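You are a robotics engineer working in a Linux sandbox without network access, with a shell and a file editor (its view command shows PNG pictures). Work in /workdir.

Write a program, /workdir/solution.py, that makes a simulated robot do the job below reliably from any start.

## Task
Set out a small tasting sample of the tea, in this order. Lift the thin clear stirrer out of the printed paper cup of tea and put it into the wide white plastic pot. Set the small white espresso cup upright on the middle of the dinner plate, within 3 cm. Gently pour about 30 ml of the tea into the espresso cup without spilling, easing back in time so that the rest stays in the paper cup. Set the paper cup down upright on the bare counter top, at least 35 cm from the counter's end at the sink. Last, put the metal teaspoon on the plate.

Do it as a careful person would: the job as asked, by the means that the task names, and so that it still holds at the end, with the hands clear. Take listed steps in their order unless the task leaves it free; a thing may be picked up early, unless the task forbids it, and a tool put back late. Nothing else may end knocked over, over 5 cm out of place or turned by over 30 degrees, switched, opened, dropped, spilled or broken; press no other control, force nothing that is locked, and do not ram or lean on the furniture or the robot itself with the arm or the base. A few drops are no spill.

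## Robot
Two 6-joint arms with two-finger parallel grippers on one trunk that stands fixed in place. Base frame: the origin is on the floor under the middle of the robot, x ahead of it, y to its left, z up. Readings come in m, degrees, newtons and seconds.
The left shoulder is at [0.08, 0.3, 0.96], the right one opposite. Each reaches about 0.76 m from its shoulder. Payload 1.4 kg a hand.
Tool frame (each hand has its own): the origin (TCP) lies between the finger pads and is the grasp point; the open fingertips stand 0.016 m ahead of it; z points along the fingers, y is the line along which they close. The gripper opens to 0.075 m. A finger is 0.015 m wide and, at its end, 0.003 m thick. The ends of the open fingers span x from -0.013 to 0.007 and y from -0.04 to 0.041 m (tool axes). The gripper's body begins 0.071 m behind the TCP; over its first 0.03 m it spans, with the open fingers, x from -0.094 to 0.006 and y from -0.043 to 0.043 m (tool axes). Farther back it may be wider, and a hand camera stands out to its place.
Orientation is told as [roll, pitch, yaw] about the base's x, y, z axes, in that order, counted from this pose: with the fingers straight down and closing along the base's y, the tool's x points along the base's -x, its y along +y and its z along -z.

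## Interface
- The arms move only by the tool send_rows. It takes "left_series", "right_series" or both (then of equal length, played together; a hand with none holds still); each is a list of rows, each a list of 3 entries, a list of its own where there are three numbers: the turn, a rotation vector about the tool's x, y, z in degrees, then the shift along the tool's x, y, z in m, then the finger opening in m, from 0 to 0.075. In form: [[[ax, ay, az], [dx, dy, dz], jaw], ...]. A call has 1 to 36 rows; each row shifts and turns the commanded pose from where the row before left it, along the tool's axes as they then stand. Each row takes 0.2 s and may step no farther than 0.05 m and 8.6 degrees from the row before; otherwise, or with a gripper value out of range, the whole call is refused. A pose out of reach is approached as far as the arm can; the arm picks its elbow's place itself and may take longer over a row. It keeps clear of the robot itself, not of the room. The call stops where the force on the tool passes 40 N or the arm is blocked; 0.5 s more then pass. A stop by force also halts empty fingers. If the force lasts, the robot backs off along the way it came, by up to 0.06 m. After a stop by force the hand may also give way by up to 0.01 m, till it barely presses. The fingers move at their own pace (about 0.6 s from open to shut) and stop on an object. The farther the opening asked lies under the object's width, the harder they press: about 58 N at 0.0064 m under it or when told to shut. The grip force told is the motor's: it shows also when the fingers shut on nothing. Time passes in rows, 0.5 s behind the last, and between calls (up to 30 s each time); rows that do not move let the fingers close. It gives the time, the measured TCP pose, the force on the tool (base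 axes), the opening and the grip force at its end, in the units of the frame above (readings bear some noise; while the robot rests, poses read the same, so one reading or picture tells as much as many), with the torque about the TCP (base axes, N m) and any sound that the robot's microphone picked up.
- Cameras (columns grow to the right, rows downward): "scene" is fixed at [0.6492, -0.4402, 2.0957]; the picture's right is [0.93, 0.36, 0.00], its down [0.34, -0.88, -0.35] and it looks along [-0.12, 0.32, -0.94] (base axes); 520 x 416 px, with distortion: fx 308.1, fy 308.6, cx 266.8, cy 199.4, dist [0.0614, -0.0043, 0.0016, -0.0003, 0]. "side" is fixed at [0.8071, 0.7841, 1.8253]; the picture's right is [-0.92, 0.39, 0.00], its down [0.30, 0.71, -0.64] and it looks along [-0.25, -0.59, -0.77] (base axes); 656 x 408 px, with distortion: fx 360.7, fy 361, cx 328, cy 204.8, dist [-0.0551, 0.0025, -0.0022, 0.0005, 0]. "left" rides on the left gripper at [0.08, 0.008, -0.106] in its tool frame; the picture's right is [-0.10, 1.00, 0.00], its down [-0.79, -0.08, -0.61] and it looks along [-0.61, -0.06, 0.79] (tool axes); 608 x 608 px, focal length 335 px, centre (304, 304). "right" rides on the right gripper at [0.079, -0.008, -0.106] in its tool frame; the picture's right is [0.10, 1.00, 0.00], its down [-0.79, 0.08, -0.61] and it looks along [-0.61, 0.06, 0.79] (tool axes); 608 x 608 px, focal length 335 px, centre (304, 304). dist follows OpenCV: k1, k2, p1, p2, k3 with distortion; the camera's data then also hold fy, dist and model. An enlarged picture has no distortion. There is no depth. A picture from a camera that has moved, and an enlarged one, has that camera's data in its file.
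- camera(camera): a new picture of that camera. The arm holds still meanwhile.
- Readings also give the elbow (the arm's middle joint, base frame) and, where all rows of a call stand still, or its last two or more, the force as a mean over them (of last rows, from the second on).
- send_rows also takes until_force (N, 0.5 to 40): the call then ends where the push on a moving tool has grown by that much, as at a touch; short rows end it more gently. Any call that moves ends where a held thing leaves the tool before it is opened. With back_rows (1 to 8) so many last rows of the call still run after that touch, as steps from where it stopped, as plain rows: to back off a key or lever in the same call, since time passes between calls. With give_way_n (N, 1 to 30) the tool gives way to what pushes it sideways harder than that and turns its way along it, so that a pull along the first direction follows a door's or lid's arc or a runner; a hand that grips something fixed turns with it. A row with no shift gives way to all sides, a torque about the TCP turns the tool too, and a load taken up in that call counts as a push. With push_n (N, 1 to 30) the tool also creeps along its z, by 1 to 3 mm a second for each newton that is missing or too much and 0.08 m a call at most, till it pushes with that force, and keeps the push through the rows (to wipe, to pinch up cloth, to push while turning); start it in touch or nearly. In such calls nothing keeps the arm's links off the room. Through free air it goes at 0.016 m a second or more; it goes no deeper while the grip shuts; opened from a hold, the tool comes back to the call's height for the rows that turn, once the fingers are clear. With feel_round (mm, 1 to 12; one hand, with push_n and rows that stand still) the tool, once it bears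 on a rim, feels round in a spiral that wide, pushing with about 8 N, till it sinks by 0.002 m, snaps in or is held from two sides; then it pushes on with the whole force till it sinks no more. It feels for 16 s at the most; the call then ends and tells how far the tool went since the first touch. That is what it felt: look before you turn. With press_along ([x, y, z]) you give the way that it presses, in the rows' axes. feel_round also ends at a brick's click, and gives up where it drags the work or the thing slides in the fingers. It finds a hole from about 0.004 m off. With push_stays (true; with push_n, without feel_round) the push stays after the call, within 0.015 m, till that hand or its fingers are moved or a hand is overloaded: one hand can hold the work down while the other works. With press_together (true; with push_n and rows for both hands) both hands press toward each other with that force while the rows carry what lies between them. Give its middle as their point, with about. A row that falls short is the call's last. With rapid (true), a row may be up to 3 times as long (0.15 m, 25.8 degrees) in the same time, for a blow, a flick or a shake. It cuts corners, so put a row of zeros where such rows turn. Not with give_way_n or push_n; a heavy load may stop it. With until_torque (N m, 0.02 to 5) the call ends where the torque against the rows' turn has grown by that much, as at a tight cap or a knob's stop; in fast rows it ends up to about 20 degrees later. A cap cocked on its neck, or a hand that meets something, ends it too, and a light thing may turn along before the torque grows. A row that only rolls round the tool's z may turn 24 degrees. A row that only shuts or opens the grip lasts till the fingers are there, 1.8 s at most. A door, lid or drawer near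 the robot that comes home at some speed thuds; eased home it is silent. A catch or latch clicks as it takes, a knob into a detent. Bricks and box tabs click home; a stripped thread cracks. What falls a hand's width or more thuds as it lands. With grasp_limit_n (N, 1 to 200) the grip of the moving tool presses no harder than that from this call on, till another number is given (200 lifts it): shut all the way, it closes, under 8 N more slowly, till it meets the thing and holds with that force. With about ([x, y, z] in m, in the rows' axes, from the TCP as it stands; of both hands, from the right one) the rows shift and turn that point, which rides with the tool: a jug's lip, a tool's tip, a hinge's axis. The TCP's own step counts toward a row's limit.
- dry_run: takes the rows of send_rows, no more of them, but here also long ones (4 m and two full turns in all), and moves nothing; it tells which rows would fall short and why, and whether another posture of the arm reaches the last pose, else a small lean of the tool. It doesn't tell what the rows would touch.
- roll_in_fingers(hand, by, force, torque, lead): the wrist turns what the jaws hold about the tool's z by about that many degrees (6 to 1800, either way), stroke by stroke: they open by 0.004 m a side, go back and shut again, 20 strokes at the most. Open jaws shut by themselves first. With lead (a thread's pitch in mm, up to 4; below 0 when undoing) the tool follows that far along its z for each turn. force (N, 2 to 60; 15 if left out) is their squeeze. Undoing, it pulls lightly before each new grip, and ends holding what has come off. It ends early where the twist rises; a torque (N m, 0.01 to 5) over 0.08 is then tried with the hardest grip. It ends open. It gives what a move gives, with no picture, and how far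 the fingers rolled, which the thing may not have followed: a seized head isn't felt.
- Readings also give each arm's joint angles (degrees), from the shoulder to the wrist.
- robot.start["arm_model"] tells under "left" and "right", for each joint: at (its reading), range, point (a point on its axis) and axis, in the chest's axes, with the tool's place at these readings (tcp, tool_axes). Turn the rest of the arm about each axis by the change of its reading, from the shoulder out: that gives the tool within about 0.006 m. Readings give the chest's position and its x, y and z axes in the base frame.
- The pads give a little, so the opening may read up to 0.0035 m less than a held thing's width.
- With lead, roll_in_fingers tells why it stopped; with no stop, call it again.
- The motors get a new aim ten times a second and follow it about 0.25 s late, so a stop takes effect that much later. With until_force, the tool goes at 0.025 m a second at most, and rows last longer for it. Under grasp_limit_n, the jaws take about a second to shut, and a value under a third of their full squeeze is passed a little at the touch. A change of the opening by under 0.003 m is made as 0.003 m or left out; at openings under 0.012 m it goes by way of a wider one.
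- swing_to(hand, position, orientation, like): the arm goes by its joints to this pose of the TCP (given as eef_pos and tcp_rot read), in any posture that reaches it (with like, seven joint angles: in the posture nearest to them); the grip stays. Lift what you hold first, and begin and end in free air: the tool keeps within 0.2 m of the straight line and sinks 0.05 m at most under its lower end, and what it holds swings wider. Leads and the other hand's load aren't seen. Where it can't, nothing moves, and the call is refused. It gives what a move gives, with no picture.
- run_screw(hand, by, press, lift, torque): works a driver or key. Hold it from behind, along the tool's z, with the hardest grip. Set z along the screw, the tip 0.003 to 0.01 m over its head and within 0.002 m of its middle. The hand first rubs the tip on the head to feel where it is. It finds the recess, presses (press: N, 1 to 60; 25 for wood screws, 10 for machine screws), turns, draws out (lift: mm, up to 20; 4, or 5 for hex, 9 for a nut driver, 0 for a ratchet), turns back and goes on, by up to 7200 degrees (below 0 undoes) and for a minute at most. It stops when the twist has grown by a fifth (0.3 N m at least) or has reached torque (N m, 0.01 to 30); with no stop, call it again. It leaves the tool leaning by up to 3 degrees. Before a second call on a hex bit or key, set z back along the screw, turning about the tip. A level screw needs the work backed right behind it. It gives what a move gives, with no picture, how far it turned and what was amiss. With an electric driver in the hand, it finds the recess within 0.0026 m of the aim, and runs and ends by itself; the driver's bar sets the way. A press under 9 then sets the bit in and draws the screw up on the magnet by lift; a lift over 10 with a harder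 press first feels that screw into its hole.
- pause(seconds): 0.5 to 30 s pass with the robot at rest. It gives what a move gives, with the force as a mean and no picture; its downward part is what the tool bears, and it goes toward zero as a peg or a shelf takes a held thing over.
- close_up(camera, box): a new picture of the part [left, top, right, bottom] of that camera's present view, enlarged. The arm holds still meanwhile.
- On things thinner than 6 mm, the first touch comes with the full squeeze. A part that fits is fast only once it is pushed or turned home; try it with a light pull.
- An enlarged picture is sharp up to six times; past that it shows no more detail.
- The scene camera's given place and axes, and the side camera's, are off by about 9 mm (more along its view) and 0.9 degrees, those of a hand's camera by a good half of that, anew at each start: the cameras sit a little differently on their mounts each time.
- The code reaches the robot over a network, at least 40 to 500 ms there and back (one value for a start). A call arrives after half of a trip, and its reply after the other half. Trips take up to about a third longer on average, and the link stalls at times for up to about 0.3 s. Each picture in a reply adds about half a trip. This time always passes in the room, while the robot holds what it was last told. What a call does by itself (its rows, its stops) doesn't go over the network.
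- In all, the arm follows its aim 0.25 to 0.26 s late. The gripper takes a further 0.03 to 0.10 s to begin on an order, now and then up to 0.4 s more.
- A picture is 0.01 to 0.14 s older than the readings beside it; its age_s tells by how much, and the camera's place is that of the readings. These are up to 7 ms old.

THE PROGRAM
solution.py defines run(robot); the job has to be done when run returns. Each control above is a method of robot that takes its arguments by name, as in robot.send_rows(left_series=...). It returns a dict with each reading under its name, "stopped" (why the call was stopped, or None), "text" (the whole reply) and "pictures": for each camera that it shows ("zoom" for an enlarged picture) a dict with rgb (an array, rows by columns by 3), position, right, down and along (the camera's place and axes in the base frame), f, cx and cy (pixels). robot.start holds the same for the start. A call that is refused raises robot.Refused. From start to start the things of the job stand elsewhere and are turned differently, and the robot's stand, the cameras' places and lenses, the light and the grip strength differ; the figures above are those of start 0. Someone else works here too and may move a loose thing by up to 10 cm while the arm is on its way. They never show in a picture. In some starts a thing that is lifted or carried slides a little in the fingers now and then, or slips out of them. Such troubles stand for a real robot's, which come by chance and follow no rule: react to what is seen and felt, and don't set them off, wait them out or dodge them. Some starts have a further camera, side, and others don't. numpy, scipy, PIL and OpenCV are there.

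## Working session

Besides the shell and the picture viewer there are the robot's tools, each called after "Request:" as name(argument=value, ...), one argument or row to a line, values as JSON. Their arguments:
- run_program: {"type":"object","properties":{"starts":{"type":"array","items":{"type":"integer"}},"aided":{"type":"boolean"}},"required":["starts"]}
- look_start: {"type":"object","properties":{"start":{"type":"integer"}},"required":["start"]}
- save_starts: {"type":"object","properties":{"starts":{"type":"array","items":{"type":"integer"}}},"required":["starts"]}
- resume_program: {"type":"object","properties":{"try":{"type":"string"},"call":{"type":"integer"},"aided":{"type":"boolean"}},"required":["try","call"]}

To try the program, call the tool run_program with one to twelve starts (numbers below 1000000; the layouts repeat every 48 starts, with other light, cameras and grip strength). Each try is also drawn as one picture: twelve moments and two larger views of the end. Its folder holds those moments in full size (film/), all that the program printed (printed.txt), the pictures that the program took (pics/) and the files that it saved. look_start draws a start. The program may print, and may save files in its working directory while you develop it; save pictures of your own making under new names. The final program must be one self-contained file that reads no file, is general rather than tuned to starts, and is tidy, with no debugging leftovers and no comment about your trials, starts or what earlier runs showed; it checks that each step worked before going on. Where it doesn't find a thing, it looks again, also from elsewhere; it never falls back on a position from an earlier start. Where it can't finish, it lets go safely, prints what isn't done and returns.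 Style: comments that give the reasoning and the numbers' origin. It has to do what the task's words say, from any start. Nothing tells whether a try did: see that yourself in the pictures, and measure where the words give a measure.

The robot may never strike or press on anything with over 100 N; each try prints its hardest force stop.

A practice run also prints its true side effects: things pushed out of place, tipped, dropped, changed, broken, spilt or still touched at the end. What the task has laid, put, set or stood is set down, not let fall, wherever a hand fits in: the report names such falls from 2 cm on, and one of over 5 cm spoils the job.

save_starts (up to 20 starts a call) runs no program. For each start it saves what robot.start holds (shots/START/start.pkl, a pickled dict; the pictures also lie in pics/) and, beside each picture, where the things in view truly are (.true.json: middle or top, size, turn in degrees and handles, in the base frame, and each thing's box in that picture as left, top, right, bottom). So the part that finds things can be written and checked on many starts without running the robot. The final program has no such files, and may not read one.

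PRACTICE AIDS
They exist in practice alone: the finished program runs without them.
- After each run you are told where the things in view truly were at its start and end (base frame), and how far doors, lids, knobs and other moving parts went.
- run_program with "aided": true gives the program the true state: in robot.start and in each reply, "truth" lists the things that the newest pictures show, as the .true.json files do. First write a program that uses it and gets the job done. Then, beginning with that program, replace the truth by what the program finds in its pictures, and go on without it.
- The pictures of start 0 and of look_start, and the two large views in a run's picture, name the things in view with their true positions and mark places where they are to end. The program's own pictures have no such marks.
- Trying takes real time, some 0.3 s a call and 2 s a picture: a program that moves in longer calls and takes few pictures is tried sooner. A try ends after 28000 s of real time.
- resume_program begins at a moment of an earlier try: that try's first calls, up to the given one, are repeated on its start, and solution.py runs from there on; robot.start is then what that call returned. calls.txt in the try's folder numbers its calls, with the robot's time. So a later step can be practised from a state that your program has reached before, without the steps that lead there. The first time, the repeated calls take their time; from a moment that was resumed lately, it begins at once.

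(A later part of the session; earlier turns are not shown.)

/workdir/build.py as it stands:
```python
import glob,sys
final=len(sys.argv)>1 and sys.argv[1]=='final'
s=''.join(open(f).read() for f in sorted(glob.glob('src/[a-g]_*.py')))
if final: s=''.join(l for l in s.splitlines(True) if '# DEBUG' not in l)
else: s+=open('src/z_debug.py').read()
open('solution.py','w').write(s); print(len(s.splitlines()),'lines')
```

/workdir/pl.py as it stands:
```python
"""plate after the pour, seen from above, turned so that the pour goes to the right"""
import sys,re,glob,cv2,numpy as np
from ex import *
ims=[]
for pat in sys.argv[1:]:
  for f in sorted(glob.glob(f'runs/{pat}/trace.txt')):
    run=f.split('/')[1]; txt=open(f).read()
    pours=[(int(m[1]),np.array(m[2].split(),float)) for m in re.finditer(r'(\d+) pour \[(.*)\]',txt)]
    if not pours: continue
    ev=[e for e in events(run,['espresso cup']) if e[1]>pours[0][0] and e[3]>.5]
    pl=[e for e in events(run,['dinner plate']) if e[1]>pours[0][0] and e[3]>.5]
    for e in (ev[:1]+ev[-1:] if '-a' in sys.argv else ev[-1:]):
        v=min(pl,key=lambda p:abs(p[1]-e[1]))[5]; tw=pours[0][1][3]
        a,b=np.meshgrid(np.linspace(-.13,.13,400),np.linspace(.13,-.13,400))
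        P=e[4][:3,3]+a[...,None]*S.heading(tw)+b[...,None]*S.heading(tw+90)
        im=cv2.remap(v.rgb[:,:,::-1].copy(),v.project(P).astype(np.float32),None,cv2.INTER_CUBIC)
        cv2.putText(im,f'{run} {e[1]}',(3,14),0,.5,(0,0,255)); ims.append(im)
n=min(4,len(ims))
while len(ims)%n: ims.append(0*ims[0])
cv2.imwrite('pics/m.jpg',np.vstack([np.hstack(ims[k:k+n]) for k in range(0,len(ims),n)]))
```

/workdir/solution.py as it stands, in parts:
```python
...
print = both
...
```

Request:
run_program(
  starts=[288,291,292,295,300,307,316,320,324,326,328,329],
)

```text
start 288: the program ran to its end; ended at 304 s after 169 calls; force stops 0; side effects: none; picture: runs/049_start288/film.png
truly, at the start (base frame, m): deli pot middle [0.686, -0.525, 0.881], turned 169.0 degrees; espresso cup middle [0.432, -0.27, 0.878], turned 137.0 degrees; dinner plate middle [0.72, -0.246, 0.862], turned -102.0 degrees; paper cup middle [0.55, -0.498, 0.894], turned -90.0 degrees; cooled counter top top [0.71, 0.55, 0.85], turned -90.0 degrees; teaspoon middle [0.363, -0.652, 0.857], turned -30.0 degrees; ham pack middle [0.43, 0.15, 0.855], turned -90.0 degrees; cooled counter defrost button middle [0.322, -0.541, 0.678], slid to -0.0 (shut 0.0, open 0.004); cooled counter standby button middle [0.322, -0.541, 0.663], slid to -0.0 (shut 0.0, open 0.004); mince portion middle [0.66, 0.27, 0.889], turned 56.0 degrees; mince portion middle [0.66, 0.37, 0.889], turned 67.0 degrees; mince portion middle [0.66, 0.47, 0.889], turned -174.0 degrees; prep board middle [0.71, 0.37, 0.859], turned -88.0 degrees; mince portion middle [0.76, 0.37, 0.889], turned -101.0 degrees; mince portion middle [0.76, 0.47, 0.889], turned 175.0 degrees
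truly, at the end (base frame, m): drink stirrer middle [0.69, -0.539, 0.891], turned -180.0 degrees; deli pot middle [0.686, -0.525, 0.881], turned 169.0 degrees; espresso cup middle [0.713, -0.244, 0.883], turned 173.0 degrees; dinner plate middle [0.72, -0.246, 0.862], turned -102.0 degrees; paper cup middle [0.54, -0.089, 0.894], turned -48.0 degrees; cooled counter top top [0.71, 0.55, 0.85], turned -90.0 degrees; teaspoon middle [0.706, -0.308, 0.873], turned -15.0 degrees
truly, parts that move: cooled counter defrost button slides from 0 (shut) to 4 (open) mm: -0 at the start, -0 to -0 on the way, -0 at the end; cooled counter standby button slides from 0 (shut) to 4 (open) mm: -0 at the start, -0 to -0 on the way, -0 at the end; burger press ram slides from 0 (shut) to 97 (open) mm: -0 at the start, -0 to -0 on the way, -0 at the end; burger press lever turns from 0 (shut) to 92 (open) degrees: -0 at the start, -0 to -0 on the way, -0 at the end
All done; the sample reads 34 ml.

start 291: the program ran to its end; ended at 274 s after 167 calls; force stops 0; side effects: none; picture: runs/049_start291/film.png
truly, at the start (base frame, m): drink stirrer middle [0.559, -0.505, 0.907], turned -92.0 degrees; deli pot middle [0.708, -0.618, 0.881], turned 76.0 degrees; espresso cup middle [0.42, -0.306, 0.878], turned -171.0 degrees; dinner plate middle [0.702, -0.194, 0.862], turned 156.0 degrees; paper cup middle [0.55, -0.498, 0.894], turned -90.0 degrees; cooled counter top top [0.71, 0.55, 0.85], turned -90.0 degrees; teaspoon middle [0.534, -0.588, 0.857], turned 2.0 degrees; ham pack middle [0.43, 0.15, 0.855], turned -90.0 degrees; cooled counter defrost button middle [0.322, -0.541, 0.678], slid to -0.0 (shut 0.0, open 0.004); cooled counter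 standby button middle [0.322, -0.541, 0.663], slid to -0.0 (shut 0.0, open 0.004); mince portion middle [0.66, 0.27, 0.889], turned 56.0 degrees; mince portion middle [0.66, 0.37, 0.889], turned 67.0 degrees; mince portion middle [0.66, 0.47, 0.889], turned -174.0 degrees; prep board middle [0.71, 0.37, 0.859], turned -88.0 degrees; mince portion middle [0.76, 0.37, 0.889], turned -101.0 degrees; mince portion middle [0.76, 0.47, 0.889], turned 175.0 degrees
truly, at the end (base frame, m): drink stirrer middle [0.711, -0.605, 0.89], turned -16.0 degrees; deli pot middle [0.708, -0.618, 0.881], turned 76.0 degrees; espresso cup middle [0.693, -0.195, 0.883], turned -166.0 degrees; dinner plate middle [0.702, -0.194, 0.862], turned 156.0 degrees; paper cup middle [0.508, -0.065, 0.894], turned -38.0 degrees; cooled counter top top [0.71, 0.55, 0.85], turned -90.0 degrees; teaspoon middle [0.673, -0.13, 0.874], turned 34.0 degrees
truly, parts that move: cooled counter defrost button slides from 0 (shut) to 4 (open) mm: -0 at the start, -0 to -0 on the way, -0 at the end; cooled counter standby button slides from 0 (shut) to 4 (open) mm: -0 at the start, -0 to -0 on the way, -0 at the end; burger press ram slides from 0 (shut) to 97 (open) mm: -0 at the start, -0 to -0 on the way, -0 at the end; burger press lever turns from 0 (shut) to 92 (open) degrees: -0 at the start, -0 to -0 on the way, -0 at the end
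All done; the sample reads 29 ml.

start 292: the program ran to its end; ended at 375 s after 224 calls; force stops 0; side effects: none; picture: runs/049_start292/film.png
truly, at the start (base frame, m): drink stirrer middle [0.659, -0.105, 0.907], turned -92.0 degrees; deli pot middle [0.785, -0.22, 0.881], turned 73.0 degrees; espresso cup middle [0.469, 0.066, 0.878], turned 108.0 degrees; dinner plate middle [0.769, 0.191, 0.862], turned 104.0 degrees; paper cup middle [0.65, -0.098, 0.894], turned -90.0 degrees; teaspoon middle [0.441, -0.24, 0.857], turned 59.0 degrees; cooled counter defrost button middle [0.422, -0.141, 0.678], slid to -0.0 (shut 0.0, open 0.004); cooled counter standby button middle [0.422, -0.141, 0.663], slid to -0.0 (shut 0.0, open 0.004); ham pack middle [0.53, 0.55, 0.855], turned -90.0 degrees; deep steel pan middle [0.692, -0.518, 0.94], turned -1.0 degrees
truly, at the end (base frame, m): drink stirrer middle [0.786, -0.207, 0.891], turned -173.0 degrees; deli pot middle [0.785, -0.22, 0.881], turned 73.0 degrees; espresso cup middle [0.752, 0.196, 0.883], turned 155.0 degrees; dinner plate middle [0.769, 0.191, 0.862], turned 104.0 degrees; paper cup middle [0.671, 0.364, 0.894], turned -36.0 degrees; teaspoon middle [0.749, 0.267, 0.876], turned 18.0 degrees; ham pack middle [0.53, 0.55, 0.855], turned -90.0 degrees
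truly, parts that move: cooled counter defrost button slides from 0 (shut) to 4 (open) mm: -0 at the start, -0 to -0 on the way, -0 at the end; cooled counter standby button slides from 0 (shut) to 4 (open) mm: -0 at the start, -0 to -0 on the way, -0 at the end; burger press ram slides from 0 (shut) to 97 (open) mm: -0 at the start, -0 to -0 on the way, -0 at the end; burger press lever turns from 0 (shut) to 92 (open) degrees: -0 at the start, -0 to -0 on the way, -0 at the end; condenser panel turns from 0 (shut) to 95 (open) degrees: 0 at the start, 0 to 0 on the way, 0 at the end
While trying to pour the sample: the left arm was stopped: stopped in row 14 (left hand): the held thing left the tool; the commanded pose is now the measured one.
While trying to put the teaspoon on the plate: the teaspoon is no longer where it was.
All done; the sample reads 28 ml.

start 295: the program ran to its end; ended at 318 s after 168 calls; force stops 0; side effects: none; picture: runs/049_start295/film.png
truly, at the start (base frame, m): drink stirrer middle [0.559, -0.405, 0.907], turned -92.0 degrees; deli pot middle [0.637, -0.561, 0.881], turned 175.0 degrees; espresso cup middle [0.429, -0.218, 0.878], turned -169.0 degrees; dinner plate middle [0.637, -0.156, 0.862], turned 0.0 degrees; paper cup middle [0.55, -0.398, 0.894], turned -90.0 degrees; cooled counter top top [0.71, 0.65, 0.85], turned -90.0 degrees; teaspoon middle [0.368, -0.428, 0.857], turned 7.0 degrees; ham pack middle [0.43, 0.25, 0.855], turned -90.0 degrees; mince portion middle [0.66, 0.37, 0.889], turned 56.0 degrees; cooled counter defrost button middle [0.322, -0.441, 0.678], slid to -0.0 (shut 0.0, open 0.004); cooled counter standby button middle [0.322, -0.441, 0.663], slid to -0.0 (shut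 0.0, open 0.004); mince portion middle [0.66, 0.47, 0.889], turned 67.0 degrees; prep board middle [0.71, 0.47, 0.859], turned -88.0 degrees; mince portion middle [0.66, 0.57, 0.889], turned -174.0 degrees; mince portion middle [0.76, 0.47, 0.889], turned -101.0 degrees; deep steel pan middle [0.592, -0.818, 0.94], turned -1.0 degrees
truly, at the end (base frame, m): drink stirrer middle [0.646, -0.552, 0.891], turned -47.0 degrees; deli pot middle [0.637, -0.561, 0.881], turned 174.0 degrees; espresso cup middle [0.633, -0.156, 0.883], turned -163.0 degrees; dinner plate middle [0.637, -0.156, 0.862], turned 0.0 degrees; paper cup middle [0.523, 0.027, 0.894], turned -39.0 degrees; cooled counter top top [0.71, 0.65, 0.85], turned -90.0 degrees; teaspoon middle [0.612, -0.096, 0.874], turned 29.0 degrees
truly, parts that move: cooled counter defrost button slides from 0 (shut) to 4 (open) mm: -0 at the start, -0 to -0 on the way, -0 at the end; cooled counter standby button slides from 0 (shut) to 4 (open) mm: -0 at the start, -0 to -0 on the way, -0 at the end; burger press ram slides from 0 (shut) to 97 (open) mm: -0 at the start, -0 to -0 on the way, -0 at the end; burger press lever turns from 0 (shut) to 92 (open) degrees: -0 at the start, -0 to -0 on the way, -0 at the end; condenser panel turns from 0 (shut) to 95 (open) degrees: 0 at the start, 0 to 0 on the way, 0 at the end
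All done; the sample reads 32 ml.

start 300: the program ran to its end; ended at 315 s after 167 calls; force stops 0; side effects: none; picture: runs/049_start300/film.png
truly, at the start (base frame, m): drink stirrer middle [0.559, -0.405, 0.907], turned -92.0 degrees; deli pot middle [0.711, -0.426, 0.881], turned -29.0 degrees; espresso cup middle [0.426, -0.224, 0.878], turned -60.0 degrees; dinner plate middle [0.652, -0.159, 0.862], turned 93.0 degrees; paper cup middle [0.55, -0.398, 0.894], turned -90.0 degrees; cooled counter top top [0.71, 0.65, 0.85], turned -90.0 degrees; teaspoon middle [0.376, -0.497, 0.857], turned -75.0 degrees; ham pack middle [0.43, 0.25, 0.855], turned -90.0 degrees; mince portion middle [0.66, 0.37, 0.889], turned 56.0 degrees; cooled counter defrost button middle [0.322, -0.441, 0.678], slid to -0.0 (shut 0.0, open 0.004); cooled counter standby button middle [0.322, -0.441, 0.663], slid to -0.0 (shut 0.0, open 0.004); mince portion middle [0.66, 0.47, 0.889], turned 67.0 degrees; prep board middle [0.71, 0.47, 0.859], turned -88.0 degrees; mince portion middle [0.66, 0.57, 0.889], turned -174.0 degrees; mince portion middle [0.76, 0.47, 0.889], turned -101.0 degrees; deep steel pan middle [0.592, -0.818, 0.94], turned -1.0 degrees
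truly, at the end (base frame, m): drink stirrer middle [0.709, -0.439, 0.892], turned -132.0 degrees; deli pot middle [0.711, -0.426, 0.881], turned -29.0 degrees; espresso cup middle [0.664, -0.163, 0.883], turned -25.0 degrees; dinner plate middle [0.652, -0.159, 0.862], turned 93.0 degrees; paper cup middle [0.515, 0.006, 0.894], turned -38.0 degrees; cooled counter top top [0.71, 0.65, 0.85], turned -90.0 degrees; teaspoon middle [0.634, -0.101, 0.869], turned 41.0 degrees
truly, parts that move: cooled counter defrost button slides from 0 (shut) to 4 (open) mm: -0 at the start, -0 to -0 on the way, -0 at the end; cooled counter standby button slides from 0 (shut) to 4 (open) mm: -0 at the start, -0 to -0 on the way, -0 at the end; burger press ram slides from 0 (shut) to 97 (open) mm: -0 at the start, -0 to -0 on the way, -0 at the end; burger press lever turns from 0 (shut) to 92 (open) degrees: -0 at the start, -0 to -0 on the way, -0 at the end; condenser panel turns from 0 (shut) to 95 (open) degrees: 0 at the start, 0 to 0 on the way, 0 at the end
All done; the sample reads 30 ml.

start 307: the program ran to its end; ended at 340 s after 200 calls; force stops 0; side effects: none; picture: runs/049_start307/film.png
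truly, at the start (base frame, m): drink stirrer middle [0.609, -0.055, 0.907], turned -92.0 degrees; deli pot middle [0.792, -0.178, 0.881], turned 83.0 degrees; espresso cup middle [0.482, 0.146, 0.878], turned -148.0 degrees; dinner plate middle [0.739, 0.239, 0.862], turned -32.0 degrees; paper cup middle [0.6, -0.048, 0.894], turned -90.0 degrees; teaspoon middle [0.484, -0.131, 0.857], turned -131.0 degrees; cooled counter defrost button middle [0.372, -0.091, 0.678], slid to -0.0 (shut 0.0, open 0.004); ham pack middle [0.48, 0.6, 0.855], turned -90.0 degrees; cooled counter standby button middle [0.372, -0.091, 0.663], slid to -0.0 (shut 0.0, open 0.004); deep steel pan middle [0.642, -0.468, 0.94], turned -1.0 degrees
truly, at the end (base frame, m): drink stirrer middle [0.79, -0.191, 0.891], turned -180.0 degrees; deli pot middle [0.792, -0.178, 0.881], turned 83.0 degrees; espresso cup middle [0.733, 0.239, 0.883], turned -165.0 degrees; dinner plate middle [0.739, 0.239, 0.862], turned -33.0 degrees; paper cup middle [0.663, 0.459, 0.894], turned -44.0 degrees; teaspoon middle [0.718, 0.301, 0.873], turned -159.0 degrees; ham pack middle [0.48, 0.6, 0.855], turned -90.0 degrees
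truly, parts that move: cooled counter defrost button slides from 0 (shut) to 4 (open) mm: -0 at the start, -0 to -0 on the way, -0 at the end; cooled counter standby button slides from 0 (shut) to 4 (open) mm: -0 at the start, -0 to -0 on the way, -0 at the end; burger press ram slides from 0 (shut) to 97 (open) mm: -0 at the start, -0 to -0 on the way, -0 at the end; burger press lever turns from 0 (shut) to 92 (open) degrees: -0 at the start, -0 to -0 on the way, -0 at the end; condenser panel turns from 0 (shut) to 95 (open) degrees: 0 at the start, 0 to 0 on the way, 0 at the end
All done; the sample reads 29 ml.

start 316: the program ran to its end; ended at 350 s after 200 calls; force stops 0; side effects: none; picture: runs/049_start316/film.png
truly, at the start (base frame, m): drink stirrer middle [0.609, -0.055, 0.907], turned -92.0 degrees; deli pot middle [0.719, -0.143, 0.881], turned -163.0 degrees; espresso cup middle [0.417, 0.09, 0.878], turned -69.0 degrees; dinner plate middle [0.775, 0.215, 0.862], turned 90.0 degrees; paper cup middle [0.6, -0.048, 0.894], turned -90.0 degrees; cooled counter top top [0.76, 1.0, 0.85], turned -90.0 degrees; teaspoon middle [0.573, -0.177, 0.857], turned -94.0 degrees; cooled counter defrost button middle [0.372, -0.091, 0.678], slid to -0.0 (shut 0.0, open 0.004); cooled counter standby button middle [0.372, -0.091, 0.663], slid to -0.0 (shut 0.0, open 0.004); ham pack middle [0.48, 0.6, 0.855], turned -90.0 degrees; deep steel pan middle [0.642, -0.468, 0.94], turned -1.0 degrees
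truly, at the end (base frame, m): drink stirrer middle [0.726, -0.155, 0.89], turned -154.0 degrees; deli pot middle [0.719, -0.143, 0.881], turned -163.0 degrees; espresso cup middle [0.773, 0.211, 0.883], turned -31.0 degrees; dinner plate middle [0.775, 0.215, 0.862], turned 90.0 degrees; paper cup middle [0.651, 0.387, 0.894], turned -50.0 degrees; cooled counter top top [0.76, 1.0, 0.85], turned -90.0 degrees; teaspoon middle [0.745, 0.163, 0.868], turned -11.0 degrees; ham pack middle [0.48, 0.6, 0.855], turned -90.0 degrees
truly, parts that move: cooled counter defrost button slides from 0 (shut) to 4 (open) mm: -0 at the start, -0 to -0 on the way, -0 at the end; cooled counter standby button slides from 0 (shut) to 4 (open) mm: -0 at the start, -0 to -0 on the way, -0 at the end; burger press ram slides from 0 (shut) to 97 (open) mm: -0 at the start, -0 to -0 on the way, -0 at the end; burger press lever turns from 0 (shut) to 92 (open) degrees: -0 at the start, -0 to -0 on the way, -0 at the end
All done; the sample reads 30 ml.

start 320: the program ran to its end; ended at 350 s after 174 calls; force stops 0; side effects: none; picture: runs/049_start320/film.png
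truly, at the start (base frame, m): drink stirrer middle [0.559, -0.105, 0.907], turned -92.0 degrees; deli pot middle [0.732, -0.218, 0.881], turned 6.0 degrees; espresso cup middle [0.448, 0.127, 0.878], turned -103.0 degrees; dinner plate middle [0.755, 0.166, 0.862], turned 25.0 degrees; paper cup middle [0.55, -0.098, 0.894], turned -90.0 degrees; cooled counter top top [0.71, 0.95, 0.85], turned -90.0 degrees; teaspoon middle [0.425, -0.201, 0.857], turned -180.0 degrees; ham pack middle [0.43, 0.55, 0.855], turned -90.0 degrees; deep steel pan middle [0.592, -0.518, 0.94], turned -1.0 degrees; burger press ram middle [0.79, 0.41, 1.058], slid to -0.0 (shut 0.0, open 0.097)
truly, at the end (base frame, m): drink stirrer middle [0.729, -0.205, 0.893], turned -87.0 degrees; deli pot middle [0.732, -0.218, 0.881], turned 6.0 degrees; espresso cup middle [0.746, 0.16, 0.883], turned -48.0 degrees; dinner plate middle [0.755, 0.166, 0.862], turned 25.0 degrees; paper cup middle [0.558, 0.373, 0.894], turned -43.0 degrees; cooled counter top top [0.71, 0.95, 0.85], turned -90.0 degrees; teaspoon middle [0.734, 0.224, 0.873], turned -169.0 degrees; ham pack middle [0.43, 0.55, 0.855], turned -90.0 degrees
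truly, parts that move: burger press ram slides from 0 (shut) to 97 (open) mm: -0 at the start, -0 to -0 on the way, -0 at the end; burger press lever turns from 0 (shut) to 92 (open) degrees: -0 at the start, -0 to -0 on the way, -0 at the end
All done; the sample reads 28 ml.

start 324: the program ran to its end; ended at 290 s after 193 calls; force stops 0; side effects: none; picture: runs/049_start324/film.png
truly, at the start (base frame, m): drink stirrer middle [0.559, -0.405, 0.907], turned -92.0 degrees; deli pot middle [0.643, -0.548, 0.881], turned 158.0 degrees; espresso cup middle [0.346, -0.203, 0.878], turned -166.0 degrees; dinner plate middle [0.746, -0.161, 0.862], turned -20.0 degrees; paper cup middle [0.55, -0.398, 0.894], turned -90.0 degrees; teaspoon middle [0.426, -0.402, 0.857], turned 179.0 degrees; ham pack middle [0.43, 0.25, 0.855], turned -90.0 degrees; mince portion middle [0.66, 0.37, 0.889], turned 56.0 degrees; cooled counter defrost button middle [0.322, -0.441, 0.678], slid to -0.0 (shut 0.0, open 0.004); mince portion middle [0.66, 0.47, 0.889], turned 67.0 degrees; cooled counter standby button middle [0.322, -0.441, 0.663], slid to -0.0 (shut 0.0, open 0.004); prep board middle [0.71, 0.47, 0.859], turned -88.0 degrees; mince portion middle [0.66, 0.57, 0.889], turned -174.0 degrees; mince portion middle [0.76, 0.47, 0.889], turned -101.0 degrees; deep steel pan middle [0.592, -0.818, 0.94], turned -1.0 degrees
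truly, at the end (base frame, m): drink stirrer middle [0.643, -0.562, 0.89], turned -179.0 degrees; deli pot middle [0.643, -0.548, 0.881], turned 158.0 degrees; espresso cup middle [0.727, -0.166, 0.883], turned -159.0 degrees; dinner plate middle [0.746, -0.161, 0.862], turned -20.0 degrees; paper cup middle [0.548, -0.038, 0.894], turned -47.0 degrees; teaspoon middle [0.705, -0.11, 0.873], turned -150.0 degrees
truly, parts that move: cooled counter defrost button slides from 0 (shut) to 4 (open) mm: -0 at the start, -0 to -0 on the way, -0 at the end; cooled counter standby button slides from 0 (shut) to 4 (open) mm: -0 at the start, -0 to -0 on the way, -0 at the end; burger press ram slides from 0 (shut) to 97 (open) mm: -0 at the start, -0 to -0 on the way, -0 at the end; burger press lever turns from 0 (shut) to 92 (open) degrees: -0 at the start, -0 to -0 on the way, -0 at the end
All done; the sample reads 28 ml.

start 326: the program ran to its end; ended at 309 s after 191 calls; force stops 0; side effects: none; picture: runs/049_start326/film.png
truly, at the start (base frame, m): drink stirrer middle [0.559, -0.355, 0.907], turned -92.0 degrees; deli pot middle [0.671, -0.462, 0.881], turned 161.0 degrees; espresso cup middle [0.472, -0.176, 0.878], turned 98.0 degrees; dinner plate middle [0.719, -0.074, 0.862], turned 97.0 degrees; paper cup middle [0.55, -0.348, 0.894], turned -90.0 degrees; teaspoon middle [0.529, -0.486, 0.857], turned 105.0 degrees; ham pack middle [0.43, 0.3, 0.855], turned -90.0 degrees; mince portion middle [0.66, 0.42, 0.889], turned 56.0 degrees; cooled counter defrost button middle [0.322, -0.391, 0.678], slid to -0.0 (shut 0.0, open 0.004); cooled counter standby button middle [0.322, -0.391, 0.663], slid to -0.0 (shut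 0.0, open 0.004); mince portion middle [0.66, 0.52, 0.889], turned 67.0 degrees; prep board middle [0.71, 0.52, 0.859], turned -88.0 degrees; deep steel pan middle [0.592, -0.768, 0.94], turned -1.0 degrees; mince portion middle [0.76, 0.52, 0.889], turned -101.0 degrees; burger press ram middle [0.79, 0.16, 1.058], slid to -0.0 (shut 0.0, open 0.097)
truly, at the end (base frame, m): drink stirrer middle [0.68, -0.451, 0.89], turned -32.0 degrees; deli pot middle [0.671, -0.462, 0.881], turned 161.0 degrees; espresso cup middle [0.71, -0.067, 0.883], turned 62.0 degrees; dinner plate middle [0.719, -0.074, 0.862], turned 96.0 degrees; paper cup middle [0.527, 0.044, 0.894], turned -48.0 degrees; teaspoon middle [0.719, -0.142, 0.874], turned -178.0 degrees
truly, parts that move: cooled counter defrost button slides from 0 (shut) to 4 (open) mm: -0 at the start, -0 to -0 on the way, -0 at the end; cooled counter standby button slides from 0 (shut) to 4 (open) mm: -0 at the start, -0 to -0 on the way, -0 at the end; burger press ram slides from 0 (shut) to 97 (open) mm: -0 at the start, -0 to -0 on the way, -0 at the end; burger press lever turns from 0 (shut) to 92 (open) degrees: -0 at the start, -0 to -0 on the way, -0 at the end
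While trying to set the espresso cup on the plate: the espresso cup is no longer where it was.
While trying to pour the sample: the right arm was stopped: stopped in row 3 (right hand): the held thing left the tool; the commanded pose is now the measured one.
All done; the sample reads 31 ml.

start 328: the program ran to its end; ended at 327 s after 165 calls; force stops 0; side effects: none; picture: runs/049_start328/film.png
truly, at the start (base frame, m): drink stirrer middle [0.559, -0.505, 0.907], turned -92.0 degrees; deli pot middle [0.69, -0.527, 0.881], turned 32.0 degrees; espresso cup middle [0.408, -0.218, 0.878], turned 137.0 degrees; dinner plate middle [0.67, -0.274, 0.862], turned -104.0 degrees; paper cup middle [0.55, -0.498, 0.894], turned -90.0 degrees; cooled counter top top [0.71, 0.55, 0.85], turned -90.0 degrees; teaspoon middle [0.502, -0.6, 0.857], turned 31.0 degrees; ham pack middle [0.43, 0.15, 0.855], turned -90.0 degrees; cooled counter defrost button middle [0.322, -0.541, 0.678], slid to -0.0 (shut 0.0, open 0.004); cooled counter standby button middle [0.322, -0.541, 0.663], slid to -0.0 (shut 0.0, open 0.004); mince portion middle [0.66, 0.27, 0.889], turned 56.0 degrees; mince portion middle [0.66, 0.37, 0.889], turned 67.0 degrees; mince portion middle [0.66, 0.47, 0.889], turned -174.0 degrees; prep board middle [0.71, 0.37, 0.859], turned -88.0 degrees; mince portion middle [0.76, 0.37, 0.889], turned -101.0 degrees; mince portion middle [0.76, 0.47, 0.889], turned 175.0 degrees
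truly, at the end (base frame, m): drink stirrer middle [0.678, -0.535, 0.891], turned -41.0 degrees; deli pot middle [0.69, -0.527, 0.881], turned 32.0 degrees; espresso cup middle [0.664, -0.274, 0.883], turned 160.0 degrees; dinner plate middle [0.67, -0.274, 0.862], turned -104.0 degrees; paper cup middle [0.544, -0.078, 0.894], turned -42.0 degrees; cooled counter top top [0.71, 0.55, 0.85], turned -90.0 degrees; teaspoon middle [0.664, -0.221, 0.868], turned 26.0 degrees
truly, parts that move: cooled counter defrost button slides from 0 (shut) to 4 (open) mm: -0 at the start, -0 to -0 on the way, -0 at the end; cooled counter standby button slides from 0 (shut) to 4 (open) mm: -0 at the start, -0 to -0 on the way, -0 at the end; burger press ram slides from 0 (shut) to 97 (open) mm: -0 at the start, -0 to -0 on the way, -0 at the end; burger press lever turns from 0 (shut) to 92 (open) degrees: -0 at the start, -0 to -0 on the way, -0 at the end
All done; the sample reads 32 ml.

start 329: the program ran to its end; ended at 383 s after 188 calls; force stops 0; side effects: none; picture: runs/049_start329/film.png
truly, at the start (base frame, m): drink stirrer middle [0.559, -0.505, 0.907], turned -92.0 degrees; deli pot middle [0.659, -0.545, 0.881], turned -72.0 degrees; espresso cup middle [0.473, -0.336, 0.878], turned -159.0 degrees; dinner plate middle [0.771, -0.26, 0.862], turned 104.0 degrees; paper cup middle [0.55, -0.498, 0.894], turned -90.0 degrees; cooled counter top top [0.71, 0.55, 0.85], turned -90.0 degrees; teaspoon middle [0.459, -0.591, 0.857], turned 92.0 degrees; ham pack middle [0.43, 0.15, 0.855], turned -90.0 degrees; cooled counter defrost button middle [0.322, -0.541, 0.678], slid to -0.0 (shut 0.0, open 0.004); cooled counter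 standby button middle [0.322, -0.541, 0.663], slid to -0.0 (shut 0.0, open 0.004); mince portion middle [0.66, 0.27, 0.889], turned 56.0 degrees; mince portion middle [0.66, 0.37, 0.889], turned 67.0 degrees; mince portion middle [0.66, 0.47, 0.889], turned -174.0 degrees; prep board middle [0.71, 0.37, 0.859], turned -88.0 degrees; mince portion middle [0.76, 0.37, 0.889], turned -101.0 degrees; mince portion middle [0.76, 0.47, 0.889], turned 175.0 degrees
truly, at the end (base frame, m): drink stirrer middle [0.671, -0.537, 0.891], turned -35.0 degrees; deli pot middle [0.659, -0.545, 0.881], turned -72.0 degrees; espresso cup middle [0.756, -0.268, 0.883], turned -154.0 degrees; dinner plate middle [0.771, -0.26, 0.862], turned 104.0 degrees; paper cup middle [0.609, -0.104, 0.894], turned -51.0 degrees; cooled counter top top [0.71, 0.55, 0.85], turned -90.0 degrees; teaspoon middle [0.744, -0.201, 0.873], turned -160.0 degrees
truly, parts that move: cooled counter defrost button slides from 0 (shut) to 4 (open) mm: -0 at the start, -0 to -0 on the way, -0 at the end; cooled counter standby button slides from 0 (shut) to 4 (open) mm: -0 at the start, -0 to -0 on the way, -0 at the end; burger press ram slides from 0 (shut) to 97 (open) mm: -0 at the start, -0 to -0 on the way, -0 at the end; burger press lever turns from 0 (shut) to 92 (open) degrees: -0 at the start, -0 to -0 on the way, -0 at the end
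While trying to set the espresso cup on the plate: the espresso cup has slipped out of the fingers.
All done; the sample reads 26 ml.
```

```bash
cd /workdir; for r in runs/049_*; do echo "== $r"; grep -E " (tilt|level) " $r/trace.txt | grep -v overhead | cut -c1-120 | tr -s ' ' | tr '\n' '|'; echo; done; python pl.py '049_*'
```

```text
== runs/049_start288
 81 level [ 0.042 71.4517 0. ]| 99 tilt [16.5 2.2 63.82 63.54]| 109 level [0.0153 8.0365 0. ]| 115 tilt [28.5 4.86 69.77 69.64]| 124 level [ 0.0299 33.9043 0. ]|
== runs/049_start291
 81 level [ 0.0416 70.5635 0. ]| 99 tilt [16.5 2.2 64.06 63.89]| 108 level [ 0.0189 13.6071 0. ]| 114 tilt [28.5 2.73 67.9 67.74]| 123 level [ 0.0275 29.3352 0. ]|
== runs/049_start292
 84 level [ 0.0408 68.7974 0. ]| 107 tilt [16.5 2.2 64.54 64.72]| 116 level [ 0.0205 16.4522 0. ]| 122 tilt [28.5 2.91 68.58 68.47]| 131 level [ 0.0269 28.2052 0. ]|
== runs/049_start295
 82 level [ 0.0416 70.5635 0. ]| 100 tilt [16.5 2.2 64.06 64.39]| 109 level [ 0.0237 22.2603 0. ]| 115 tilt [28.5 0.87 66.04 66.66]| 124 level [ 0.0287 31.61 0. ]|
== runs/049_start300
 82 level [ 0.042 71.4517 0. ]| 99 tilt [16.5 2.2 63.82 63.8 ]| 108 level [ 0.0217 18.6143 0. ]| 114 tilt [28.5 1.29 66.21 66.37]| 123 level [ 0.0279 30.0913 0. ]|
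== runs/049_start307
 87 level [ 0.0414 70.1207 0. ]| 104 tilt [16.5 2.2 64.18 64.22]| 113 level [ 0.0213 17.8914 0. ]| 119 tilt [28.5 1.77 67.07 67.29]| 128 level [ 0.0271 28.5814 0. ]|
== runs/049_start316
 83 level [ 0.0418 71.0072 0. ]| 100 tilt [16.5 2.2 63.94 63.81]| 109 level [0 0 0]| 109 level [ 0.0187 13.2626 1. ]| 115 tilt [28.5 2.49 67.53 67.74]| 124 level [ 0.0281 30.4702 0. ]|
== runs/049_start320
 85 level [ 0.0422 71.8971 0. ]| 102 tilt [16.5 2.2 63.7 64.11]| 111 level [ 0.0225 20.0663 0. ]| 117 tilt [28.5 1.54 66.33 66.35]| 126 level [ 0.0267 27.8296 0. ]|
== runs/049_start324
 97 level [ 0.0416 70.5635 0. ]| 114 tilt [16.5 2.2 64.06 64.28]| 123 level [ 0.0221 19.3392 0. ]| 129 tilt [28.5 1.84 67.01 66.73]| 138 level [ 0.0269 28.2052 0. ]|
== runs/049_start326
 98 level [ 0.0424 72.3433 0. ]| 118 tilt [16.5 2.2 63.59 63.86]| 127 level [ 0.0225 20.0663 0. ]| 133 tilt [28.5 1.24 65.91 66.19]| 142 level [ 0.0285 31.2295 0. ]|
== runs/049_start328
 81 level [ 0.042 71.4517 0. ]| 98 tilt [16.5 2.2 63.82 63.9 ]| 106 level [ 0.0221 19.3392 1. ]| 112 tilt [28.5 1.55 66.47 66.23]| 120 level [ 0.0289 31.991 1. ]|
== runs/049_start329
 101 level [ 0.0416 70.5635 0. ]| 118 tilt [16.5 2.2 64.06 64.2 ]| 127 level [ 0.0225 20.0663 0. ]| 133 tilt [28.5 1.4 66.57 66.96]| 142 level [ 0.0259 26.3326 0. ]|
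```

View /workdir/pics/m.jpg

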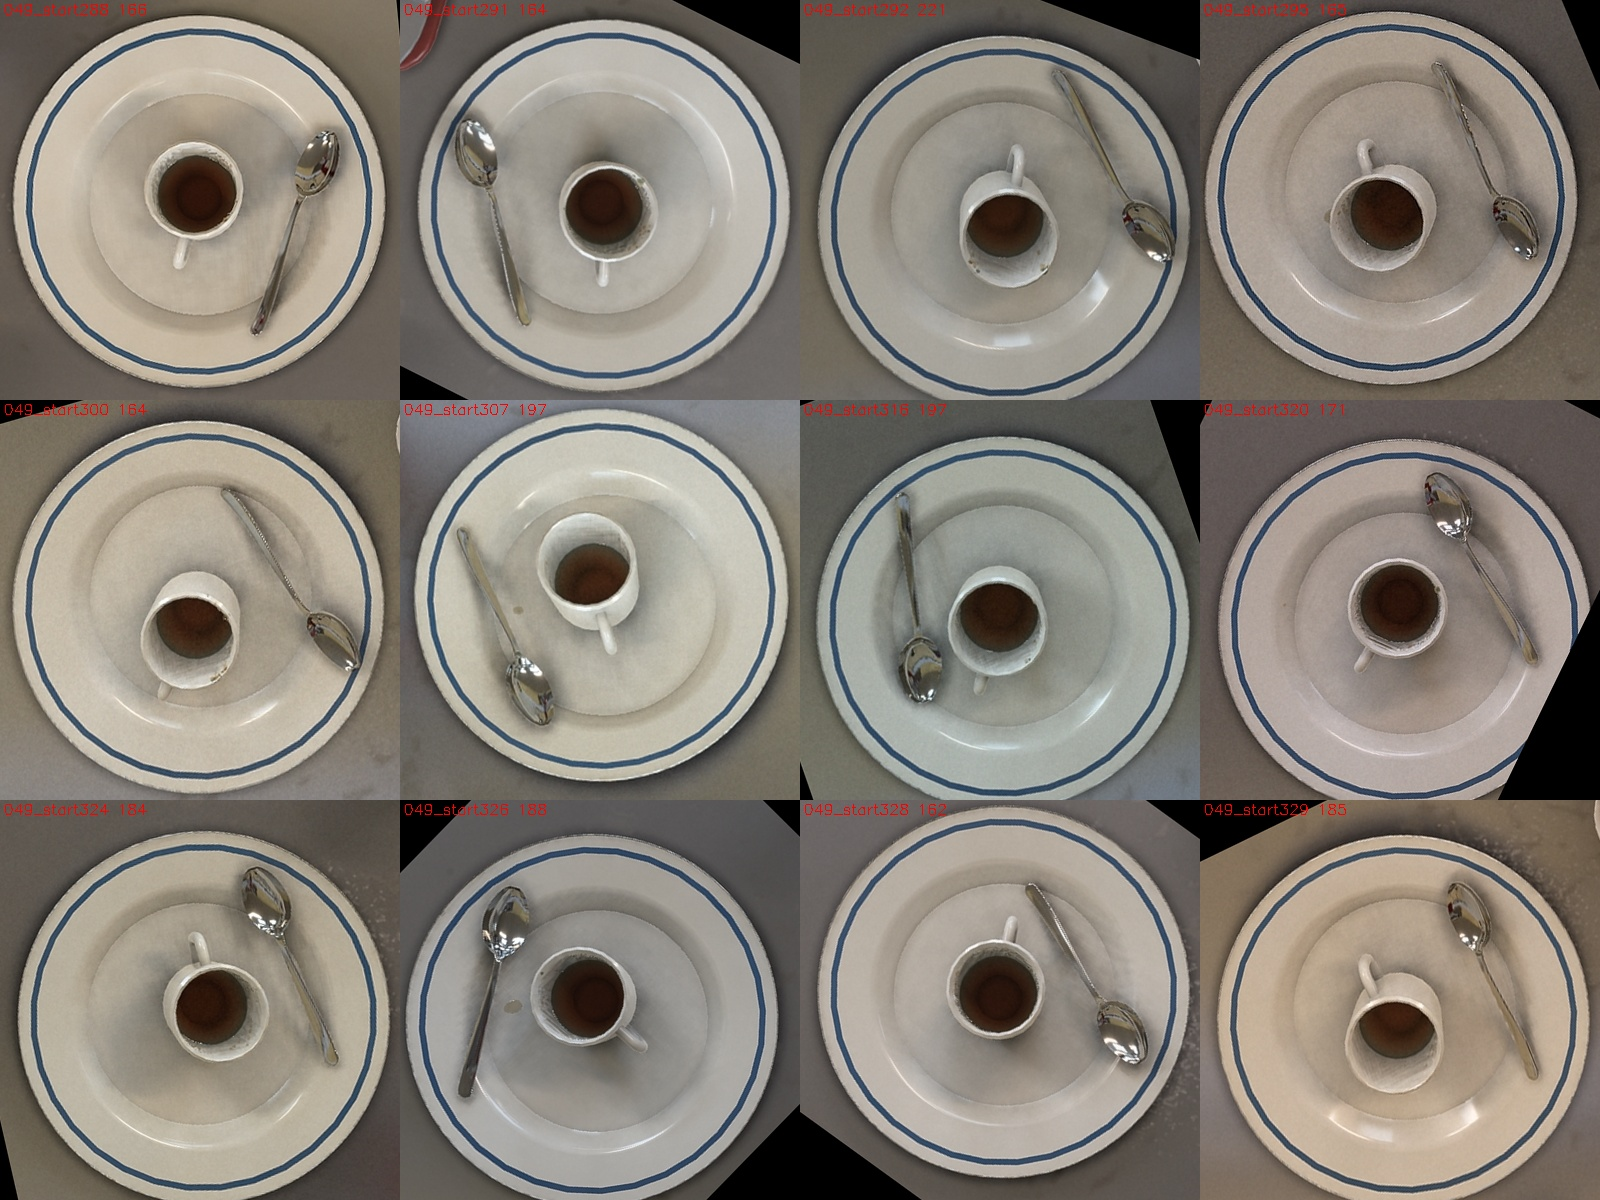

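```bash
cd /workdir; for s in 292 326; do echo "=== $s"; grep -n -B7 -A16 "left the tool" runs/049_start$s/trace.txt | cut -c1-170 | head -44; done
```

```text
=== 292
115-90 t=146.6 l 8 [ 0.652  -0.1028  0.9193] [-7.9, -69.6, -29.1] F [-8.8, 6.8, -0.6] w 0.075 0.1 
116-  91 sight paper cup ok {'paper': 0.9} z 0.4 change [ 1.   1.  -0.5] [-0.   0.   0.1] off [ 16.   1. -16.]
117-92 t=148.1 l 3 [ 0.649  -0.1011  0.9049] [-7.7, -67.8, -29.7] F [-10.4, 6.2, 0.6] w 0.075 0.0 
118-93 t=149.5 l 1 [ 0.6489 -0.1016  0.9054] [-7.7, -68.0, -29.7] F [2.7, -0.6, 2.1] w 0.0618 7.9 
119-94 t=151.7 l 6 [ 0.6488 -0.099   0.9468] [-7.8, -67.5, -29.7] F [-7.9, 5.1, -3.5] w 0.0576 15.2 
120-  95 grip paper cup 0.65 [-0.6 -0.6  1. ] [ 0.4  0.1 -0.9]
121-  95 pour [ 68.8   57.96  66.11  75.    75.     1.27  18.04 727.93   8.16]
122:96 t=156.3 l 14 [0.7393 0.1012 0.945 ] [-7.6, -67.5, 8.3] F [2.2, -0.7, 0.7] w 0.0564 8.6 stopped in row 14 (left hand): the held thing left the tool; the commanded p
123-97 t=157.9 l 1 [0.7357 0.1016 0.9375] [-6.0, -66.1, 6.7] F [-2.3, 0.8, -0.2] w 0.0544 15.5 
124:While trying to pour the sample: the left arm was stopped: stopped in row 14 (left hand): the held thing left the tool; the commanded pose is now the measured one.
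125-98 t=159.7 l 6 [0.7336 0.1026 0.9702] [-8.2, -67.9, 8.8] F [13.2, -5.1, 2.1] w 0.0544 14.7 
126-99 t=163.2 l 14 [0.4915 0.2134 0.982 ] [-9.0, -67.8, 14.6] F [3.8, -0.9, -0.8] w 0.0542 14.8 
127-  100 examine dinner plate 0.99 [0.7785 0.1833 0.85  ] 0.0
128-  101 examine espresso cup 0.68 [0.7704 0.1845 0.855 ] 156.0
129-  map tea 68.8 sample 0.0 handle 156.0 front/end 0.423 -0.302 real 610
130-  101 pour [ 68.8   57.96  66.11  75.    75.     1.27  18.08 727.92   8.2 ]
131-102 t=167.3 l 15 [0.7391 0.0967 0.9467] [-8.2, -68.0, 7.8] F [-10.3, 4.3, -2.8] w 0.0542 14.1 
132-  103 grip paper cup 0.87 [-3.6  0.2  2.3] [-0.1 10.7  1.1]
133-  103 sight dinner plate ok {'dinner': 0.88, 'espresso': 0.79} z 1.0 change [ 0.9 -2.7  0.5] [-0.3 -0.2 -0.4] off [ 14.  -3. -14.]
134-104 t=173.4 l 20 [0.7472 0.1426 0.9597] [-68.0, -34.7, 61.3] F [-7.1, 0.1, -1.2] w 0.0542 14.6 
135-  105 grip paper cup 0.82 [0.5 0.  0.8] [ 0.2 -4.8 -1.2]
136-  105 sight dinner plate ok {'dinner': 0.85, 'espresso': 0.72} z 0.6 change [-1.3 -1.9  0.5] [ 0.  -0.1 -0.3] off [ 14.  -7. -15.]
137-106 t=176.8 l 8 [0.7494 0.1434 0.9516] [-66.4, -29.9, 56.8] F [-3.7, -0.3, 0.4] w 0.0542 15.1 
138-107 t=179.0 l 8 [0.7481 0.1459 0.9492] [-70.0, -18.8, 57.3] F [1.3, 0.4, 1.2] w 0.0542 14.0 
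139-  107 tilt [16.5   2.2  64.54 64.72]
140-108 t=181.0 l 7 [0.7482 0.1423 0.952 ] [-63.6, -35.0, 55.8] F [0.5, 0.4, -3.0] w 0.0542 14.6 
=== 326
132-101 t=150.7 r 7 [ 0.5019 -0.3366  0.9142] [0.7, -61.9, -8.2] F [-3.4, 0.6, 0.2] w 0.075 0.2 
133-  102 sight paper cup ok {'paper': 0.85, 'dinner': 0.85, 'plastic': 0.93, 'espresso': 0.78} z 1.0 change [-0.9  2.4  0.3] [0.  0.1 0.2] off [22.  2. -3.]
134-103 t=153.3 r 8 [ 0.569  -0.346   0.9085] [0.3, -62.5, -8.1] F [-4.3, 1.0, -0.8] w 0.075 0.0 
135-  104 sight paper cup ok {'paper': 0.7, 'dinner': 0.8, 'plastic': 0.93} z 0.5 change [0.4 0.3 0.1] [0.  0.1 0.1] off [22.  3. -3.]
136-105 t=155.1 r 3 [ 0.5674 -0.3487  0.9042] [0.3, -61.9, -9.0] F [0.2, 0.5, 2.0] w 0.075 0.0 
137-106 t=156.3 r 3 [ 0.5647 -0.3447  0.8996] [0.3, -61.3, -8.3] F [0.4, 0.1, 1.3] w 0.075 0.2 
138-107 t=158.6 r 1 [ 0.5638 -0.3435  0.8983] [0.1, -61.2, -7.8] F [-2.6, 0.3, 0.4] w 0.057 13.9 
139:108 t=160.2 r 6 [ 0.5604 -0.3435  0.9106] [0.1, -60.1, -7.7] F [-0.2, -1.0, -0.3] w 0.057 11.8 stopped in row 3 (right hand): the held thing left the tool; the comman
140:While trying to pour the sample: the right arm was stopped: stopped in row 3 (right hand): the held thing left the tool; the commanded pose is now the measured one.
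141-109 t=162.1 r 6 [ 0.5597 -0.3446  0.9454] [-0.1, -61.9, -7.7] F [4.8, -0.7, -2.3] w 0.057 13.2 
142-110 t=163.5 r 3 [ 0.5592 -0.3437  0.96  ] [-0.2, -62.9, -7.6] F [-3.6, -0.3, -4.9] w 0.057 12.2 
143-  111 examine dinner plate 0.99 [ 0.7392 -0.073   0.85  ] 0.0
144-  112 examine espresso cup 0.86 [ 0.7256 -0.075   0.855 ] 62.0
145-  map tea 72.3 sample 0.0 handle 66.0 front/end 0.333 -0.542 real 669
146-  112 pour [ 72.34  57.    65.09 105.    70.     1.02  17.96 716.2   13.75]
147-113 t=167.7 r 14 [ 0.7429 -0.1643  0.9449] [-2.8, -61.6, 37.4] F [-8.9, -2.0, -1.8] w 0.057 12.2 
148-  114 grip paper cup 0.65 [-0.7 -0.5  1.6] [-0.1 -0.6  0.3]
149-  114 sight dinner plate ok {'dinner': 0.95, 'espresso': 0.8} z 1.3 change [ 1.  -4.3 -2. ] [-0.1  0.  -0.3] off [23. -2. -6.]
150-115 t=173.5 r 20 [ 0.7312 -0.1245  0.9654] [-53.8, -27.3, 73.9] F [3.7, 0.6, 1.1] w 0.057 11.9 
151-  116 grip paper cup 0.69 [ 0.2 -0.9  0.3] [-0.  -0.3  0.1]
152-  116 sight dinner plate ok {'dinner': 0.92, 'espresso': 0.84} z 0.9 change [-2.4  1.1 -0.3] [0. 0. 0.] off [22. -1. -7.]
153-117 t=176.5 r 5 [ 0.73   -0.1238  0.9485] [-55.4, -23.5, 74.2] F [0.8, -0.8, 1.2] w 0.057 12.3 
154-118 t=178.8 r 8 [ 0.7292 -0.1226  0.9498] [-61.1, -13.3, 75.4] F [-10.8, -6.3, -1.1] w 0.057 11.7 
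155-  118 tilt [16.5   2.2  63.59 63.86]
156-119 t=180.9 r 7 [ 0.73   -0.1231  0.9606] [-52.9, -28.3, 73.2] F [2.6, 2.0, -2.1] w 0.057 12.1 
```

```bash
cd /workdir; rm -rf src_bak_045; cp -r src src_bak_049; python build.py final && python -c "import solution; print('ok')"; awk 'length>120{print FILENAME": "FNR": "length}' solution.py; grep -n "note(\|DEBUG\|traceback\|self.stage\|open(" solution.py; cp solution.py final_050.py; grep -n "A degree is worth" -A3 solution.py
```

```text
1982 lines
ok
1867:        A degree is worth 4 ml, and the tilt may be told up to 2 degrees wrong. So the first stage aims
1868-        short, the survey reads what it gave, and the next goes on from the same angle of the hand.
1869-        """
1870-        cup = self.cup
```

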